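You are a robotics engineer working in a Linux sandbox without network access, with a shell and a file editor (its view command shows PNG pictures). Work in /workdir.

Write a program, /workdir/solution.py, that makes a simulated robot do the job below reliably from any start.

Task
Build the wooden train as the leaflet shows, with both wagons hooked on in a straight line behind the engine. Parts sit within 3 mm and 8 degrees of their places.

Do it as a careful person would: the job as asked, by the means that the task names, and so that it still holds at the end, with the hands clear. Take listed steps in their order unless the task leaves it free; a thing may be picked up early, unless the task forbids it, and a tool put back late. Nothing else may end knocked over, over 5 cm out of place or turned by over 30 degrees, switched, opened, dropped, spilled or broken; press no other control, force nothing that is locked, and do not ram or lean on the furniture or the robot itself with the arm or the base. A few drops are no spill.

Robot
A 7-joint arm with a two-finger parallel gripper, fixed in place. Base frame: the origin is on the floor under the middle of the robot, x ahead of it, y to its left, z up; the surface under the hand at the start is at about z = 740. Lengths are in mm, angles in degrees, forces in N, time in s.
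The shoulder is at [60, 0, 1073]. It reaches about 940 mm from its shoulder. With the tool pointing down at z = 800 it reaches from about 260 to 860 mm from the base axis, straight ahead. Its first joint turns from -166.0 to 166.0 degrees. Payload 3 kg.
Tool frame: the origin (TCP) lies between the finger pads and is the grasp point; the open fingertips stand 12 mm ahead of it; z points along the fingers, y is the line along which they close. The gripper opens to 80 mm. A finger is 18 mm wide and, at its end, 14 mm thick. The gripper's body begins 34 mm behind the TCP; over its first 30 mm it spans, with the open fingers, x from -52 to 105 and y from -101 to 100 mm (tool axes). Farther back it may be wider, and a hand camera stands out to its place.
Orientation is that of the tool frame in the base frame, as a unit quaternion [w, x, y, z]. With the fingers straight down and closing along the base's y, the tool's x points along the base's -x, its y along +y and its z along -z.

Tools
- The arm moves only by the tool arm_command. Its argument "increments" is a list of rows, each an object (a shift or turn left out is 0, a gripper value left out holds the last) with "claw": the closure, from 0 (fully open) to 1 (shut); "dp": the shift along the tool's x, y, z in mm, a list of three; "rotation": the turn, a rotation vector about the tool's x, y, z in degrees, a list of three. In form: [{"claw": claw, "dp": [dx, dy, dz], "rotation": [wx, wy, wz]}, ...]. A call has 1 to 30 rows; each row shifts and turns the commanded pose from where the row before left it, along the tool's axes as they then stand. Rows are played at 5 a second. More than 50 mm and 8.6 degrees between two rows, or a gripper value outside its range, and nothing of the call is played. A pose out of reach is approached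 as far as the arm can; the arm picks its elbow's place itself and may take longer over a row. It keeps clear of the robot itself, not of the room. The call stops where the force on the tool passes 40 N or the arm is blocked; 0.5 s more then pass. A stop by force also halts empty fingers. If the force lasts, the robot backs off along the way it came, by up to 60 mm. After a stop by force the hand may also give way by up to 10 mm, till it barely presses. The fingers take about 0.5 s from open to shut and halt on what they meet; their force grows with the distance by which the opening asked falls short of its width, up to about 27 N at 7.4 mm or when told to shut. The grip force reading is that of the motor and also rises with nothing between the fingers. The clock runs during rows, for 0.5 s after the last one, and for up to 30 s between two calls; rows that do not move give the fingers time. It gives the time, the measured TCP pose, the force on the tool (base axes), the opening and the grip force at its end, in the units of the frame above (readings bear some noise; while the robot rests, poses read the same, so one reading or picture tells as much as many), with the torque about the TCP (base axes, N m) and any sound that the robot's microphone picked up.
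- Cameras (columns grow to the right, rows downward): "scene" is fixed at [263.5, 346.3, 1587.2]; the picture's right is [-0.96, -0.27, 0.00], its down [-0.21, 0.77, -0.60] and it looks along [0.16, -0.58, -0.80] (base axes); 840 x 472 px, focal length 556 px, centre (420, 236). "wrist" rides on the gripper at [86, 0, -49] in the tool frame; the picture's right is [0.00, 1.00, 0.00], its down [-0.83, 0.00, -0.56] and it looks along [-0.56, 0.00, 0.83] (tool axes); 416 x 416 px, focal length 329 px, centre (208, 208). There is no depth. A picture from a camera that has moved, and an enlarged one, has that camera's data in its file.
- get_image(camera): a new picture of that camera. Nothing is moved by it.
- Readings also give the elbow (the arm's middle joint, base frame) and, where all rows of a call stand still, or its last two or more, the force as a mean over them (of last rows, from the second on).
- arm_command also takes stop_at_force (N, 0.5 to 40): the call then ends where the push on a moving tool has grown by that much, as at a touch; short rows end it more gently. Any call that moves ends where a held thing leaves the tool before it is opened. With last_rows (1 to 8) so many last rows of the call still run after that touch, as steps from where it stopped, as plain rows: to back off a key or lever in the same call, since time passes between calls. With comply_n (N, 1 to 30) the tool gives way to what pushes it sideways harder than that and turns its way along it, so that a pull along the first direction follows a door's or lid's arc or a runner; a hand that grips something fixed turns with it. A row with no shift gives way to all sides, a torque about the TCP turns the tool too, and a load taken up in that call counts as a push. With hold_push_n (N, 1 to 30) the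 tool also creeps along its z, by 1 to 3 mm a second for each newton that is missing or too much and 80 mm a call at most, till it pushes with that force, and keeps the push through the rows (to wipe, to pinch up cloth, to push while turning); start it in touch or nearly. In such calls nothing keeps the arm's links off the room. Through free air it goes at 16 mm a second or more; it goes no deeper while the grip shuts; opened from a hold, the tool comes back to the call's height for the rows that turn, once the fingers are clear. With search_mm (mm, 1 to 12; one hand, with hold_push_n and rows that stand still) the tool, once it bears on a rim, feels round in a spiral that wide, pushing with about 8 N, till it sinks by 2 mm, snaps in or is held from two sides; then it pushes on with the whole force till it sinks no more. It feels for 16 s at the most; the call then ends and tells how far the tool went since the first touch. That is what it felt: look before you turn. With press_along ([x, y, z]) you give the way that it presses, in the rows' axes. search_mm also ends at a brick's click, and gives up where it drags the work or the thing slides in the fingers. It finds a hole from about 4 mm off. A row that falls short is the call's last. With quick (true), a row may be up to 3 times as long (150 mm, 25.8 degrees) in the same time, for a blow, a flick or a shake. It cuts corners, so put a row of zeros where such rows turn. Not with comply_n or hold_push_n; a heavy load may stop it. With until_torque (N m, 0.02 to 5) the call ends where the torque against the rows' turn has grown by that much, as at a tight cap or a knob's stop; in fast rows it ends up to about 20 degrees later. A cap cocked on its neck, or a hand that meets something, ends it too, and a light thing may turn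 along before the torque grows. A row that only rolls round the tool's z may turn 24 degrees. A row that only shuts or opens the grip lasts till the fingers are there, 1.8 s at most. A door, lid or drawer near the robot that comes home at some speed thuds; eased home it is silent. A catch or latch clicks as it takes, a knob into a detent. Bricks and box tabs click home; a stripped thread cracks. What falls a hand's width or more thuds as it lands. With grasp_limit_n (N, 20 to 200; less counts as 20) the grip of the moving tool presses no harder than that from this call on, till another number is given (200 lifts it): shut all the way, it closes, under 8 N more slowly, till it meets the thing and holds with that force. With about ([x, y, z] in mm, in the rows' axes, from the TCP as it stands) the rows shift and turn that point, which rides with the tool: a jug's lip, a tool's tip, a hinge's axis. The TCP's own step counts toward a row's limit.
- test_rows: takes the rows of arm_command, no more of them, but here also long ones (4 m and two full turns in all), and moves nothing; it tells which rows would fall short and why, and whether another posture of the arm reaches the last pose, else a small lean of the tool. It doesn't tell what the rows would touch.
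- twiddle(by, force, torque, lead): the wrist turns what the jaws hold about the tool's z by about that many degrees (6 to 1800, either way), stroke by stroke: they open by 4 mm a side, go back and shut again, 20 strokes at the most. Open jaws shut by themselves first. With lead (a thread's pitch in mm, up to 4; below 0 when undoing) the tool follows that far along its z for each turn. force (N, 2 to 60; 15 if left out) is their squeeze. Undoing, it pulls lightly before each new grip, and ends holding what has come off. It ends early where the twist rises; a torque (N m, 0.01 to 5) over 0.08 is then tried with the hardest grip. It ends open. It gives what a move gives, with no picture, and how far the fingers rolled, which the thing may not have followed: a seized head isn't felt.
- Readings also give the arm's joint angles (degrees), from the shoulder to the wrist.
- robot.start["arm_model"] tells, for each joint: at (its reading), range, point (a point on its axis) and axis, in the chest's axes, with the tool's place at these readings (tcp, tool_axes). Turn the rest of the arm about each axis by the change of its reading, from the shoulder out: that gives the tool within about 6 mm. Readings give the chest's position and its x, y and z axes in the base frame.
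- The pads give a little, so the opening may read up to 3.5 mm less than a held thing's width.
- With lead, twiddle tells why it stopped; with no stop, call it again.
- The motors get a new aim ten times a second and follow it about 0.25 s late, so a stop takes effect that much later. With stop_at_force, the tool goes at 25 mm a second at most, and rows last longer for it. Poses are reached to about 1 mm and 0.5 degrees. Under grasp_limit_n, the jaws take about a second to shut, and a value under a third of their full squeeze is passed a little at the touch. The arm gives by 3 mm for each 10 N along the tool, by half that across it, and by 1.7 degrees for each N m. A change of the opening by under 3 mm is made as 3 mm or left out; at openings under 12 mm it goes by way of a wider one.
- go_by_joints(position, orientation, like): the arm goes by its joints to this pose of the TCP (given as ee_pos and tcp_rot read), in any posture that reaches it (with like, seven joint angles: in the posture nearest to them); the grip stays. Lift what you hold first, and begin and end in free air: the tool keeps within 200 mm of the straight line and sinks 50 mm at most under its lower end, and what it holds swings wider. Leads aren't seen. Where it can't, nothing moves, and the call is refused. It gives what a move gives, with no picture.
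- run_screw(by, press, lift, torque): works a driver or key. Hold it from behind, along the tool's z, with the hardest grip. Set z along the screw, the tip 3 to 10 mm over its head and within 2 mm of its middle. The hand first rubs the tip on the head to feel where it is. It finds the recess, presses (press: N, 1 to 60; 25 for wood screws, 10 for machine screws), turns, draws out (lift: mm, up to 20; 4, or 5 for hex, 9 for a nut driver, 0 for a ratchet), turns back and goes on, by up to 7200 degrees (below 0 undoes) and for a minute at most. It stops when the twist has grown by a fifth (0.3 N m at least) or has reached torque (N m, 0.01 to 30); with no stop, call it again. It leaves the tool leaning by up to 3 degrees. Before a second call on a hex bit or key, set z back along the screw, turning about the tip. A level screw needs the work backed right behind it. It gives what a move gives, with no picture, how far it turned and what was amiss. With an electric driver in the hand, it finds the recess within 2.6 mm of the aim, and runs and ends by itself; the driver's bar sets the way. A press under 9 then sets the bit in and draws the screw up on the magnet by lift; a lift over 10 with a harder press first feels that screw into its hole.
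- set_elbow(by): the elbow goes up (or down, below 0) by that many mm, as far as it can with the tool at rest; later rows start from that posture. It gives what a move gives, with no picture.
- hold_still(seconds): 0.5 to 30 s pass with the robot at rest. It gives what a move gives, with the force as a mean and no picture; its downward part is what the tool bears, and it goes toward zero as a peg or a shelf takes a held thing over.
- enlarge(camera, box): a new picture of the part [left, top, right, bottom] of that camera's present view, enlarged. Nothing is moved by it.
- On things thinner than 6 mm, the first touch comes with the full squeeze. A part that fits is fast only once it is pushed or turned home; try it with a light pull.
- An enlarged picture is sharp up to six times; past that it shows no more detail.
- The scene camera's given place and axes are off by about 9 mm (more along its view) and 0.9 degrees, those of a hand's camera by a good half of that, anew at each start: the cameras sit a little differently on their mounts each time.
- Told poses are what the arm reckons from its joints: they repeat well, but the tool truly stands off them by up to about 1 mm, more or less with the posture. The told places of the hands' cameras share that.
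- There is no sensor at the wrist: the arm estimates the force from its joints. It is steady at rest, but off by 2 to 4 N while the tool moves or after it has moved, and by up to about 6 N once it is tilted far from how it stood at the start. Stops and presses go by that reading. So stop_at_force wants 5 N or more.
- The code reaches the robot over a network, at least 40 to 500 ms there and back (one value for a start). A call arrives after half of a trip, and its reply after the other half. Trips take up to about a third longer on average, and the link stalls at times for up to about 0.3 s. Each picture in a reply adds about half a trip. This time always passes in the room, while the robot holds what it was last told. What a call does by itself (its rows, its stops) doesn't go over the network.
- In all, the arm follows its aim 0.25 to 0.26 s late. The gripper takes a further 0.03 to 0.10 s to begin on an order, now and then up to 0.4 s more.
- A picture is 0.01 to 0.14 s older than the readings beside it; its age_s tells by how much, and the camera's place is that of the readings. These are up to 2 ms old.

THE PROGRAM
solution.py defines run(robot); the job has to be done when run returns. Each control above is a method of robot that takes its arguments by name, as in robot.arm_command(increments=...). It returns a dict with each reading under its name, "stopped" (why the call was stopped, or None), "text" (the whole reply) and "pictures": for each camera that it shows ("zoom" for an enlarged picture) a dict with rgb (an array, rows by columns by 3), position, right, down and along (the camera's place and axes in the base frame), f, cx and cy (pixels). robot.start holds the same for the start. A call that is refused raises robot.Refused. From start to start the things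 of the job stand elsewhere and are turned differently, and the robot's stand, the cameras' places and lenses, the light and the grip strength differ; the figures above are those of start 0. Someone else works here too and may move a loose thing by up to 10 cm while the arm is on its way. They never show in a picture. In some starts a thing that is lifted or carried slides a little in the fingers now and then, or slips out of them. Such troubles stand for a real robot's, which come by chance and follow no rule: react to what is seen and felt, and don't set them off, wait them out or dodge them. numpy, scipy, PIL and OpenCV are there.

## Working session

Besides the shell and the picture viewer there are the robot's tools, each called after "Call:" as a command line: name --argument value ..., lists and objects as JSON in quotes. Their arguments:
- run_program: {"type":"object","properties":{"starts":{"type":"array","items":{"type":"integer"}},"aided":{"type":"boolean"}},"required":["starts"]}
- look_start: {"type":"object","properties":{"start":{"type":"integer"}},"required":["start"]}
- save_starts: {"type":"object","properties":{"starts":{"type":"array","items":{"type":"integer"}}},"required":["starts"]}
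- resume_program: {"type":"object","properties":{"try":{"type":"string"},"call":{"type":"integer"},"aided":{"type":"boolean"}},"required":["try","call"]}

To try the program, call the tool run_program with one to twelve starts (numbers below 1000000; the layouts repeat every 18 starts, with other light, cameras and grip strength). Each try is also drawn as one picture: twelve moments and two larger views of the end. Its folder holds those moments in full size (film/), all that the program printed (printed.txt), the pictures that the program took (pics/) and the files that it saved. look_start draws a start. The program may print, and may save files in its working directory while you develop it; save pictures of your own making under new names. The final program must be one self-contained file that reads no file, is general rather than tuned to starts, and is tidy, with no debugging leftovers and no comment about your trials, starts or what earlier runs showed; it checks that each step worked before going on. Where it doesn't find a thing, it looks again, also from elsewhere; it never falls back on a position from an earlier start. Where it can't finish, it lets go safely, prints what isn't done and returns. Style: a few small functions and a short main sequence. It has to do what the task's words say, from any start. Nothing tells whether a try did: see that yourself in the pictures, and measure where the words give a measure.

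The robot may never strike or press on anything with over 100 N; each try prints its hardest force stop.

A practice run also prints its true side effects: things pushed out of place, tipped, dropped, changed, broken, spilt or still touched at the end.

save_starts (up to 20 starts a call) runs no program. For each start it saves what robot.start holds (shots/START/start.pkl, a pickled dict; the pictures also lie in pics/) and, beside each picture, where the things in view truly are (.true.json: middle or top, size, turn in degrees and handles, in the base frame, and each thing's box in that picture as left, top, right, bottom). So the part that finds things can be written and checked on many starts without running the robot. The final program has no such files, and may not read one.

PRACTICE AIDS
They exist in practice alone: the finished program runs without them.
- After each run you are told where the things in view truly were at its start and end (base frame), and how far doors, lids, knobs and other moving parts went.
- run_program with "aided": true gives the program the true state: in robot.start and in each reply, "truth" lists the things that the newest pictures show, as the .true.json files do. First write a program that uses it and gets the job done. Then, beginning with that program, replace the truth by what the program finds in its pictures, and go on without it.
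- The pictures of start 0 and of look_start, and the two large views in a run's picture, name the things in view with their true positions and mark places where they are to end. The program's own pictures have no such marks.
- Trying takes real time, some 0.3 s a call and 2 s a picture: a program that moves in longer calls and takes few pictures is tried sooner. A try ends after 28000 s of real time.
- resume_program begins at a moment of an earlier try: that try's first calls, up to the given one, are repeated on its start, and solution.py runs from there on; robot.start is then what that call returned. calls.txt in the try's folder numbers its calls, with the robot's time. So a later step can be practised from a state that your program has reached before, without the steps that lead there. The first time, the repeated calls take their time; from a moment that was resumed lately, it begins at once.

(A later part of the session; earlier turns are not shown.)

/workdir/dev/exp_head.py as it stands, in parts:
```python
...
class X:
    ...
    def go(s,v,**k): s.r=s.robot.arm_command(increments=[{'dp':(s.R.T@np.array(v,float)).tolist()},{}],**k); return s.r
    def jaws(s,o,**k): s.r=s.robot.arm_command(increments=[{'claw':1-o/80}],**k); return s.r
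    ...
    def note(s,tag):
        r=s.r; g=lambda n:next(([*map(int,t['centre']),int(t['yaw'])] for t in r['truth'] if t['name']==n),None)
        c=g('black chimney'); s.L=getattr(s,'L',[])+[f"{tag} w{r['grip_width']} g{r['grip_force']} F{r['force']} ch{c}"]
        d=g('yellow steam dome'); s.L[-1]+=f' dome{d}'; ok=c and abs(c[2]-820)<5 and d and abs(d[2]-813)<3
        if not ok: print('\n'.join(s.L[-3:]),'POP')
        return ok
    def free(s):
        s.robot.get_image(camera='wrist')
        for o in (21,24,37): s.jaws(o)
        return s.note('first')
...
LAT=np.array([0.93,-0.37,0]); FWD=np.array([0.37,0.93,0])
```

```bash
cd /workdir
cat >> dev/exp_head.py <<'EOF'
def pushes(x,phi,n,dist=1.8,dz=-0.3,seed=0,back=0.0):
    rng=np.random.default_rng(seed); o=[]
    for i in range(n):
        x.jaws(0); a=np.radians(phi+rng.uniform(-15,15)); v=dist*(np.cos(a)*FWD+np.sin(a)*LAT)+(0,0,0)
        z=x.r['ee_pos'][2]; x.go(v); dz=x.r['ee_pos'][2]-z; x.jaws(37); o.append(f'{np.degrees(a):.0f}/{dz:.1f}')
        if not x.note(f'{phi} {i}'): print(phi,i,o[-6:]); return False
        x.go(-(v@LAT)*LAT*back)
    print(phi,n,'fine',x.L[-1]); return True
EOF
cat dev/exp_head.py - > solution.py <<'EOF'
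def run(robot):
    x=X(robot)
    if not x.free(): return
    x.go(-0.8*LAT)
    pushes(x,0,24,back=1) and pushes(x,180,24,back=1)
EOF
```

```text
(no output)
```

Call:
resume_program --try "runs/016_start9" --call 127 --aided true

```text
start 9: the program ran to its end; ended at 243 s after 17 calls; force stops 0; side effects: none; picture: runs/047_start9/film.png
truly, at the start (base frame, mm): toy engine middle [665.0, -37.0, 787.0], turned -112.0 degrees; red boiler block middle [449.0, 18.0, 760.0], turned -151.0 degrees; black chimney middle [830.0, -59.0, 762.0], turned -171.0 degrees; yellow steam dome middle [610.0, 115.0, 757.0], turned -82.0 degrees; yellow cab block middle [790.0, -115.0, 762.0], turned -77.0 degrees; black cab roof middle [519.0, -88.0, 748.0], turned -85.0 degrees; goods wagon middle [685.0, -471.0, 788.0], turned -92.0 degrees; orange long block middle [478.0, -389.0, 751.0], turned -2.0 degrees; white round block middle [675.0, -193.0, 751.0], turned 177.0 degrees; teal long block middle [784.0, 23.0, 751.0], turned 150.0 degrees; yellow round block middle [515.0, -487.0, 751.0], turned 140.0 degrees; green plank middle [508.0, 123.0, 746.0], turned 19.0 degrees; milk wagon middle [601.0, -513.0, 767.0], turned -96.0 degrees; toy milk churn middle [774.0, -172.0, 763.0], turned -71.0 degrees; toy milk churn middle [442.0, -180.0, 763.0], turned -147.0 degrees; toy milk churn middle [425.0, -481.0, 763.0], turned 5.0 degrees
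truly, at the end (base frame, mm): toy engine middle [669.0, -28.0, 787.0], turned -112.0 degrees; red boiler block middle [682.0, 4.0, 790.0], turned -112.0 degrees; black chimney middle [711.0, 96.0, 752.0], turned -166.0 degrees; yellow steam dome middle [674.0, -12.0, 813.0], turned -100.0 degrees; yellow cab block middle [662.0, -49.0, 792.0], turned -112.0 degrees; black cab roof middle [661.0, -49.0, 821.0], turned -112.0 degrees; goods wagon middle [685.0, -471.0, 788.0], turned -92.0 degrees; orange long block middle [478.0, -389.0, 751.0], turned -2.0 degrees; white round block middle [675.0, -193.0, 751.0], turned 177.0 degrees; teal long block middle [785.0, 23.0, 751.0], turned 149.0 degrees; yellow round block middle [515.0, -487.0, 751.0], turned 140.0 degrees; green plank middle [508.0, 123.0, 746.0], turned 19.0 degrees; milk wagon middle [601.0, -513.0, 767.0], turned -96.0 degrees; toy milk churn middle [774.0, -172.0, 763.0], turned -71.0 degrees; toy milk churn middle [442.0, -180.0, 763.0], turned -147.0 degrees; toy milk churn middle [425.0, -481.0, 763.0], turned 5.0 degrees
0 0 w36.6 g0.1 F[-1.1, 2.5, 0.2] ch[686, 12, 818, -117] dome[673, -19, 813, -97]
0 1 w37.6 g0.1 F[-1.1, 3.2, -0.1] ch[690, 16, 818, -126] dome[674, -15, 813, -96]
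0 2 w37.6 g0.0 F[-0.9, 2.5, 0.1] ch[713, 70, 757, -152] dome[674, -12, 813, -100] POP
0 2 ['4/0.0', '-7/0.1', '-14/0.1']
```

```bash
cd /workdir
cat dev/exp_head.py - > solution.py <<'EOF'
def run(robot):
    x=X(robot)
    if not x.free(): return
    x.go(-0.8*LAT); rng=np.random.default_rng(7)
    for i in range(30):
        x.jaws(0); x.note('shut'); v=np.r_[rng.uniform(-1,1,2),0]; x.go(v)
        rows=[{'claw':1-37/80,'rotation':[0,0,1]},{'rotation':[0,0,1]}]+[{'dp':[0,0,-1.5],'rotation':[0,0,-0.25]}]*8
        x.r=robot.arm_command(increments=rows)
        if not x.note(f'{i} open'): break
        x.go(-v-(0,0,12))
    print(i)
EOF
```

```text
(no output)
```

Call:
resume_program --try "runs/016_start9" --call 127 --aided true

```text
start 9: the program ran to its end; ended at 254 s after 21 calls; force stops 0; side effects: none; picture: runs/048_start9/film.png
truly, at the start (base frame, mm): toy engine middle [665.0, -37.0, 787.0], turned -112.0 degrees; red boiler block middle [449.0, 18.0, 760.0], turned -151.0 degrees; black chimney middle [830.0, -59.0, 762.0], turned -171.0 degrees; yellow steam dome middle [610.0, 115.0, 757.0], turned -82.0 degrees; yellow cab block middle [790.0, -115.0, 762.0], turned -77.0 degrees; black cab roof middle [519.0, -88.0, 748.0], turned -85.0 degrees; goods wagon middle [685.0, -471.0, 788.0], turned -92.0 degrees; orange long block middle [478.0, -389.0, 751.0], turned -2.0 degrees; white round block middle [675.0, -193.0, 751.0], turned 177.0 degrees; teal long block middle [784.0, 23.0, 751.0], turned 150.0 degrees; yellow round block middle [515.0, -487.0, 751.0], turned 140.0 degrees; green plank middle [508.0, 123.0, 746.0], turned 19.0 degrees; milk wagon middle [601.0, -513.0, 767.0], turned -96.0 degrees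; toy milk churn middle [774.0, -172.0, 763.0], turned -71.0 degrees; toy milk churn middle [442.0, -180.0, 763.0], turned -147.0 degrees; toy milk churn middle [425.0, -481.0, 763.0], turned 5.0 degrees
truly, at the end (base frame, mm): toy engine middle [668.0, -35.0, 787.0], turned -113.0 degrees; red boiler block middle [680.0, -4.0, 790.0], turned -112.0 degrees; black chimney middle [684.0, 13.0, 818.0], turned -118.0 degrees; yellow steam dome middle [754.0, -84.0, 751.0], turned -37.0 degrees; yellow cab block middle [659.0, -55.0, 792.0], turned -113.0 degrees; black cab roof middle [659.0, -56.0, 821.0], turned -114.0 degrees; goods wagon middle [685.0, -471.0, 788.0], turned -92.0 degrees; orange long block middle [478.0, -389.0, 751.0], turned -2.0 degrees; white round block middle [675.0, -193.0, 751.0], turned 177.0 degrees; teal long block middle [784.0, 23.0, 751.0], turned 150.0 degrees; yellow round block middle [515.0, -487.0, 751.0], turned 140.0 degrees; green plank middle [508.0, 123.0, 746.0], turned 19.0 degrees; milk wagon middle [601.0, -513.0, 767.0], turned -96.0 degrees; toy milk churn middle [774.0, -172.0, 763.0], turned -71.0 degrees; toy milk churn middle [442.0, -180.0, 763.0], turned -147.0 degrees; toy milk churn middle [425.0, -481.0, 763.0], turned 5.0 degrees
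shut w23.4 g40.3 F[-2.0, 3.7, -0.1] ch[686, 11, 818, -117] dome[673, -19, 813, -98]
2 open w36.6 g0.0 F[0.5, 4.8, -1.4] ch[685, 12, 818, -117] dome[673, -19, 813, -97]
shut w23.8 g40.0 F[0.7, 4.5, 0.8] ch[686, 11, 818, -118] dome[711, -32, 766, -94] POP
2 open w36.6 g0.0 F[0.5, 4.8, -1.4] ch[685, 12, 818, -117] dome[673, -19, 813, -97]
shut w23.8 g40.0 F[0.7, 4.5, 0.8] ch[686, 11, 818, -118] dome[711, -32, 766, -94]
3 open w36.6 g0.1 F[-0.1, 4.2, -1.4] ch[684, 13, 818, -118] dome[754, -84, 751, -37] POP
3
```

```bash
cd /workdir; ls; wc -l src/*.py; cat dev/build.sh; ls runs | tail -5
```

```text
__pycache__
dev
pics
runs
shots
solution.py
src
start0
   26 src/00_head.py
  140 src/10_geometry.py
  147 src/20_parts.py
   21 src/25_steps.py
  220 src/30_vision.py
  168 src/35_find.py
  125 src/40_arm.py
  258 src/50_plan.py
  229 src/60_eyes.py
  117 src/70_job.py
 1451 total
#!/bin/sh
# dev/build.sh [final]
cd /workdir
if [ "$1" = final ]; then cat src/*.py > solution.py; else cat src/*.py dev/tail.py > solution.py; fi
python3 -m py_compile solution.py
044_start9
045_start9
046_start9
047_start9
048_start9
```

```bash
cd /workdir; cat src/00_head.py src/10_geometry.py src/20_parts.py src/25_steps.py
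```

```text
"""Builds the wooden train of the leaflet.

Every part is a small geometric model that is found by its colour and then fitted to the edges
in the wrist camera's pictures. Grasps are planned against those models, the part's seat in the
fingers and its place on the train are measured before each insertion, and each step is looked
at before the next begins. Lengths are in mm, angles in degrees, poses are 4x4 matrices.
"""
from collections import namedtuple
from functools import lru_cache
from itertools import product

import cv2
import numpy as np
from numpy.linalg import inv, norm
from scipy.optimize import least_squares
from scipy.spatial import ConvexHull, cKDTree
from scipy.spatial.transform import Rotation

TABLE = 740.0
SHOULDER = np.array([60.0, 0.0, 1073.0])


class Trouble(Exception):
    """A step that did not work out."""


# ---------------------------------------------------------------- poses

def pose(position=(0, 0, 0), turn=(0, 0, 0)):
    """A 4x4 pose from a position and a rotation vector in degrees."""
    T = np.eye(4)
    T[:3, :3] = Rotation.from_rotvec(turn, degrees=True).as_matrix()
    T[:3, 3] = position
    return T


def shift(x=0.0, y=0.0, z=0.0):
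    return pose((x, y, z))


def spin(x=0.0, y=0.0, z=0.0):
    return pose(turn=(x, y, z))


def apply(T, points):
    return np.asarray(points, float) @ T[:3, :3].T + T[:3, 3]


def twist(T):
    """Position and rotation vector of a pose, as six numbers."""
    return np.r_[T[:3, 3], Rotation.from_matrix(T[:3, :3]).as_rotvec(degrees=True)]


def heading(T):
    return np.degrees(np.arctan2(T[1, 0], T[0, 0]))


def levelled(T):
    """The nearest pose that stands upright on the table."""
    return pose((*T[:2, 3], TABLE), (0, 0, heading(T)))


def differ(a, b):
    """Distance and angle between two poses."""
    step = twist(inv(a) @ b)
    return norm(step[:3]), norm(step[3:])


def wrap(angle):
    return (angle + 180.0) % 360.0 - 180.0


def unit(v):
    return v / np.maximum(norm(v, axis=-1, keepdims=True), 1e-9)


# ---------------------------------------------------------------- shapes

def circle(radius, x=0.0, y=0.0, z=0.0, n=24):
    a = np.linspace(0, 2 * np.pi, n, endpoint=False)
    return np.c_[x + radius * np.cos(a), y + radius * np.sin(a), np.full(n, float(z))]


def lathe(profile, x=0.0, y=0.0, n=24):
    """Corners of a turned solid whose profile is a list of (radius, height)."""
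    return np.vstack([circle(r, x, y, z, n) for r, z in profile])


def box(xs, ys, zs, bevel=0.0):
    corners = np.array(list(product(xs, ys, zs)), float)
    inward = np.sign(corners.mean(0) - corners) * bevel
    return np.vstack([corners + inward * (1 - axis) for axis in np.eye(3)])


class Shape:
    """A union of coloured convex solids, with the rims of its holes."""

    def __init__(self, solids, rims=()):
        self.colours = [colour for colour, _ in solids]
        self.rims = list(rims)
        hulls = [ConvexHull(corners) for _, corners in solids]
        self.corners = [hull.points[hull.vertices] for hull in hulls]
        self.planes = [np.unique(hull.equations.round(5), axis=0).astype(np.float32)
                       for hull in hulls]
        edges = [self._edges(hull) for hull in hulls] + [self._rim(rim) for rim in self.rims]
        self.edge, self.tangent, self.left, self.right = (np.vstack(e) for e in zip(*edges))
        self.sharp = np.sum(self.left * self.right, 1) < 0.3
        self.sharp |= np.all(self.left == self.right, 1)
        self.skin = self._skin(hulls)
        self.centre = (self.skin.min(0) + self.skin.max(0)) / 2
        self.radius = norm(self.skin - self.centre, axis=1).max()

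    @staticmethod
    def _edges(hull):
        """Points along the hull's edges, their directions and the two faces' normals."""
        normals, spacing, rows = hull.equations[:, :3], max(1.5, hull.area ** 0.5 / 100), []
        for i, j in product(range(len(normals)), range(3)):
            k = hull.neighbors[i, j]
            if k > i and normals[i] @ normals[k] < 0.9999:
                a, b = hull.points[np.delete(hull.simplices[i], j)]
                n = int(norm(b - a) / spacing) + 1
                rows += [(a + (b - a) * (s + 0.5) / n, b - a, normals[i], normals[k])
                         for s in range(n)]
        points, along, left, right = np.array(rows).transpose(1, 0, 2)
        return points, unit(along), left, right

    @staticmethod
    def _rim(rim):
        points, facing = rim
        normals = np.tile([0.0, 0.0, facing], (len(points), 1))
        return points, unit(np.roll(points, -1, 0) - np.roll(points, 1, 0)), normals, normals

    @staticmethod
    def _skin(hulls):
        """An even scatter of points over the surface."""
        points, spacing = [], max(3.0, max(hull.area for hull in hulls) ** 0.5 / 50)
        for hull in hulls:
            for corners in hull.points[hull.simplices]:
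                n = int(norm(corners - np.roll(corners, 1, 0), axis=1).max() / spacing) + 1
                i, j = np.triu_indices(n + 1)
                points.append(np.c_[i, j - i, n - j] @ corners / n)
        points = np.vstack(points)
        _, first = np.unique((points / spacing).round(), axis=0, return_index=True)
        return points[first]

    def joined(self, bodies):
        """This shape with other (shape, pose) bodies fixed to it."""
        bodies = [(self, np.eye(4))] + bodies
        return Shape([(colour, apply(T, corners)) for shape, T in bodies
                      for colour, corners in zip(shape.colours, shape.corners)],
                     [(apply(T, rim), facing) for shape, T in bodies for rim, facing in shape.rims])

    def hides(self, points, eye, margin=0.3):
        """Which points (shape's frame) are hidden from the eye by this shape?"""
        hidden = np.zeros(len(points), bool)
        rays = (points - eye).astype(np.float32)
        for planes, corners in zip(self.planes, self.corners):
            middle = corners.mean(0)
            aside = norm(np.cross(unit(rays), middle - eye), axis=1)
            near = np.flatnonzero(aside < norm(corners - middle, axis=1).max() + abs(margin))
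            height = (planes[:, :3] @ eye + planes[:, 3] + margin).astype(np.float32)
            slope = rays[near] @ planes[:, :3].T
            t = -height / np.where(slope == 0, np.float32(1e-9), slope)
            enter = np.where(slope < 0, t, 0).max(1)
            hidden[near] |= enter < np.where(slope >= 0, t, 1).min(1).clip(max=1)
        return hidden


def peg(x, y, foot, top, radius=5.1):
    return 'wood', lathe([(radius, foot), (radius, top - 2.3), (radius - 1.8, top)], x, y, 16)


def chassis(colour, eye):
    """Solids and rims of a vehicle; x points to its rear, z = 0 is the table."""
    solids, rims = [], []
    for x, side in product((-37, 37), (-1, 1)):
        for paint, profile in (('black', [(16.7, 27.2), (16.7, 35.0)]),
                               ('wood', [(5.0, 34.0), (5.0, 35.8)])):
            u, v, w = lathe(profile).T
            solids.append((paint, np.c_[u + x, side * w, v + 16.8]))
    solids += [('wood', box((56, 86.7), (-9.9, 9.9), (12, 18.5), 0.6)), peg(77, 0, 18.5, 36.5, 3.9)]
    if eye:
        solids.append(('wood', box((-87.8, -56), (-11, 11), (22, 29.2))))
        rims.append((circle(5.1, -77, 0, 29.2), 1))
    return solids + [(colour, box((-57.8, 57.8), (-26, 26), (12, 30), 2.2))], rims


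def vehicle(colour, load, sockets=(), eye=True):
    solids, rims = chassis(colour, eye)
    return Shape(solids + load, rims + list(sockets))


def drilled(colour, corners, holes, top, radius=5.6):
    """One solid with upright through holes; top(y) is the height of its upper face."""
    rims = []
    for x, y in holes:
        upper = circle(radius, x, y)
        upper[:, 2] = top(upper[:, 1])
        rims += [(upper, 1), (circle(radius, x, y), -1)]
    return Shape([(colour, corners)], rims)


def block(colour, length, width, height, holes):
    corners = box((-length / 2, length / 2), (-width / 2, width / 2), (0, height))
    return drilled(colour, corners, holes, lambda y: height)


def extrude(ys, zs, length):
    return np.vstack([np.c_[np.full(len(ys), x), ys, zs] for x in (-length / 2, length / 2)])


def boiler():
    a = np.radians(np.linspace(-145, 145, 27))
    return drilled('red', extrude(22 * np.sin(a), 18 + 22 * np.cos(a), 69.6), [(-17, 0), (17, 0)],
                   lambda y: 18 + np.sqrt(22 ** 2 - y ** 2), 5.4)


def roof():
    def top(y):
        return 14.9 - 4.9 * (y / 26.6) ** 2
    ys = np.linspace(-26.6, 26.6, 9)
    corners = extrude(np.r_[ys, -26.6, 26.6], np.r_[top(ys), 0, 0], 41.6)
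    return drilled('black', corners, [(0, -12), (0, 12)], top, 5.7)


def ring(colour):
    corners = lathe([(15.6, 0), (17.1, 1.5), (17.1, 20.5), (15.6, 22)])
    return drilled(colour, corners, [(0, 0)], lambda y: 22, 5.5)


def turned(colour, *profiles, dowel=False):
    foot = [('wood', lathe([(3.8, 0), (5, 1.5), (5, 14)], n=16))] if dowel else []
    return Shape(foot + [(colour, lathe(profile)) for profile in profiles])


def leaflet():
    """The A3 sheet on its stand; x points from the middle of its foot to behind it."""
    return Shape([('white', apply(spin(y=-60), box((0, 297), (-210, 210), (-2, 1))))])


class Kind:
    """What is known of a sort of part.

    turn:  the least turn about its upright axis that leaves it the same (0 if it is round).
    grips: (point, azimuths of the hand, width, cost) for each way to hold it.
    """

    def __init__(self, colour, shape, turn, grips=()):
        self.colour, self.shape, self.turn, self.grips = colour, shape, turn, grips


ACROSS, ALONG, AROUND = (0, 180), (90, 270), tuple(range(0, 360, 15))
TILTS = (0, 12, -12, 24, -24, 35, -35, 45, -45)


def grips(azimuths, width, heights, x=0.0, cost=0.0):
    """Grips at several heights, the first one preferred."""
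    return [((x, 0, z), azimuths, width, cost + 2 * i) for i, z in enumerate(heights)]


def catalogue():
    two, three = [(-18.5, 0), (18.5, 0)], [(-37, 0), (0, 0), (37, 0)]
    long_grips = grips(ACROSS, 40, (16, 20, 25)) + grips(ALONG, 72, (16,), cost=25)
    ring_grips = grips(AROUND, 34, (16, 20, 25))
    engine = vehicle('green', [peg(-36.5, 0, 30, 50.3), peg(-2.5, 0, 30, 50.3),
                               peg(37, -12, 30, 83.2), peg(37, 12, 30, 83.2)], eye=False)
    goods = vehicle('blue', [peg(x, y, 30, 85) for x, y in three])
    milk = vehicle('red', [('red', box((-55.8, 55.8), (-22, 22), (30, 41.8)))],
                   [(circle(13.7, x, y, 41.8, 40), 1) for x, y in three])
    churn = turned('white', [(11.2, 0), (13.1, 1.9), (13.1, 29.8), (7.7, 39)],
                   [(7.7, 39), (7.7, 42.8)], [(10.4, 42.8), (10.4, 46.3), (9.4, 47.3)])
    chimney = turned('black', [(9, 14), (9, 34.2)],
                     [(9, 34.2), (11.9, 39), (11.9, 44.2), (10.9, 45.2)], dowel=True)
    dome = turned('yellow', [(11.1, 14), (11.1, 24.8), (8.4, 31.2), (4, 34)], dowel=True)
    return {
        'engine': Kind('green', engine, 360, grips(ACROSS, 34, (58, 68), x=37)),
        'goods wagon': Kind('blue', goods, 360, grips(AROUND, 10, (60, 68, 76))),
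        'milk wagon': Kind('red', milk, 360, grips(ACROSS, 52, (24, 29))),
        'plank': Kind('green', block('green', 110, 40, 12, three), 180, grips(ACROSS, 40, (14,))),
        'boiler': Kind('red', boiler(), 180,
                       grips(ACROSS, 44, (23, 26)) + grips(ALONG, 70, (26,), cost=25)),
        'orange block': Kind('orange', block('orange', 72, 40, 22, two), 180, long_grips),
        'teal block': Kind('teal', block('teal', 72, 40, 22, two), 180, long_grips),
        'spare plank': Kind('wood', block('wood', 100, 40, 16, [(-28, 0), (28, 0)]), 180),
        'cab': Kind('yellow', block('yellow', 35.6, 49.6, 44, [(0, -12), (0, 12)]), 180,
                    grips(ACROSS, 50, (28, 36)) + grips(ALONG, 36, (28, 36), cost=5)),
        'roof': Kind('black', roof(), 180,
                     grips(ALONG, 42, (14,)) + grips(ACROSS, 54, (14,), cost=3)),
        'white ring': Kind('white', ring('white'), 0, ring_grips),
        'yellow ring': Kind('yellow', ring('yellow'), 0, ring_grips),
        'churn': Kind('white', churn, 0, grips(AROUND, 26, (27, 32))),
        'chimney': Kind('black', chimney, 0, grips(AROUND, 24, (37,))),
        'dome': Kind('yellow', dome, 0, grips(AROUND, 22, (26,))),
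        'lamp': Kind('orange', turned('orange', [(9.5, 0), (9.5, 32.4), (7.9, 34)]), 0,
                     grips(AROUND, 19, (25, 30, 34))),
    }


def hand_boxes(opening):
    """The hand as boxes (low corner, high corner) in the tool frame; the fingers come first."""
    boxes = []
    for side in (-1, 1):
        boxes.append([(-9, 9), side * (opening / 2 + np.array([0, 14])), (-12, 12)])
        boxes.append([(-10.5, 10.5), side * (opening / 2 + np.array([6, 27])), (-34, -10)])
    boxes += [[(-22, 22), (-101, 101), (-58, -34)], [(-32, 32), (-104, 104), (-150, -58)],
              [(-53, -25), (-21, 21), (-90, -43)], [(70, 113), (-15, 15), (-80, -38)],
              [(25, 80), (-8, 8), (-105, -60)], [(-55, 55), (-55, 55), (-260, -105)]]
    return np.sort(np.array(boxes, float), axis=2).transpose(0, 2, 1)


@lru_cache(maxsize=None)
def fingers(opening):
    return Shape([('black', box(*corners.T)) for corners in hand_boxes(opening)[:4]])


# The leaflet's steps: part, the vehicle that takes it, its seat there, and how far it slides on.
STEPS = (
    ('boiler', 'engine', (-19.5, 0, 30), 20.3),
    ('cab', 'engine', (37, 0, 30), 53.2),
    ('roof', 'engine', (37, 0, 74), 9.2),
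    ('dome', 'engine', (-2.5, 0, 56), 14),
    ('chimney', 'engine', (-36.5, 0, 56), 14),
    ('goods wagon', 'engine', (154, 0, 0), 14.5),
    ('orange block', 'goods wagon', (-18.5, 0, 30), 55),
    ('white ring', 'goods wagon', (37, 0, 30), 55),
    ('yellow ring', 'goods wagon', (-37, 0, 52), 33),
    ('teal block', 'goods wagon', (18.5, 0, 52), 33),
    ('plank', 'goods wagon', (0, 0, 74), 11),
    ('milk wagon', 'goods wagon', (154, 0, 0), 14.5),
    ('churn', 'milk wagon', (-37, 0, 30), 12),
    ('churn', 'milk wagon', (0, 0, 30), 12),
    ('churn', 'milk wagon', (37, 0, 30), 12),
    ('lamp', 'milk wagon', (77, 0, 18.5), 18),
)
```

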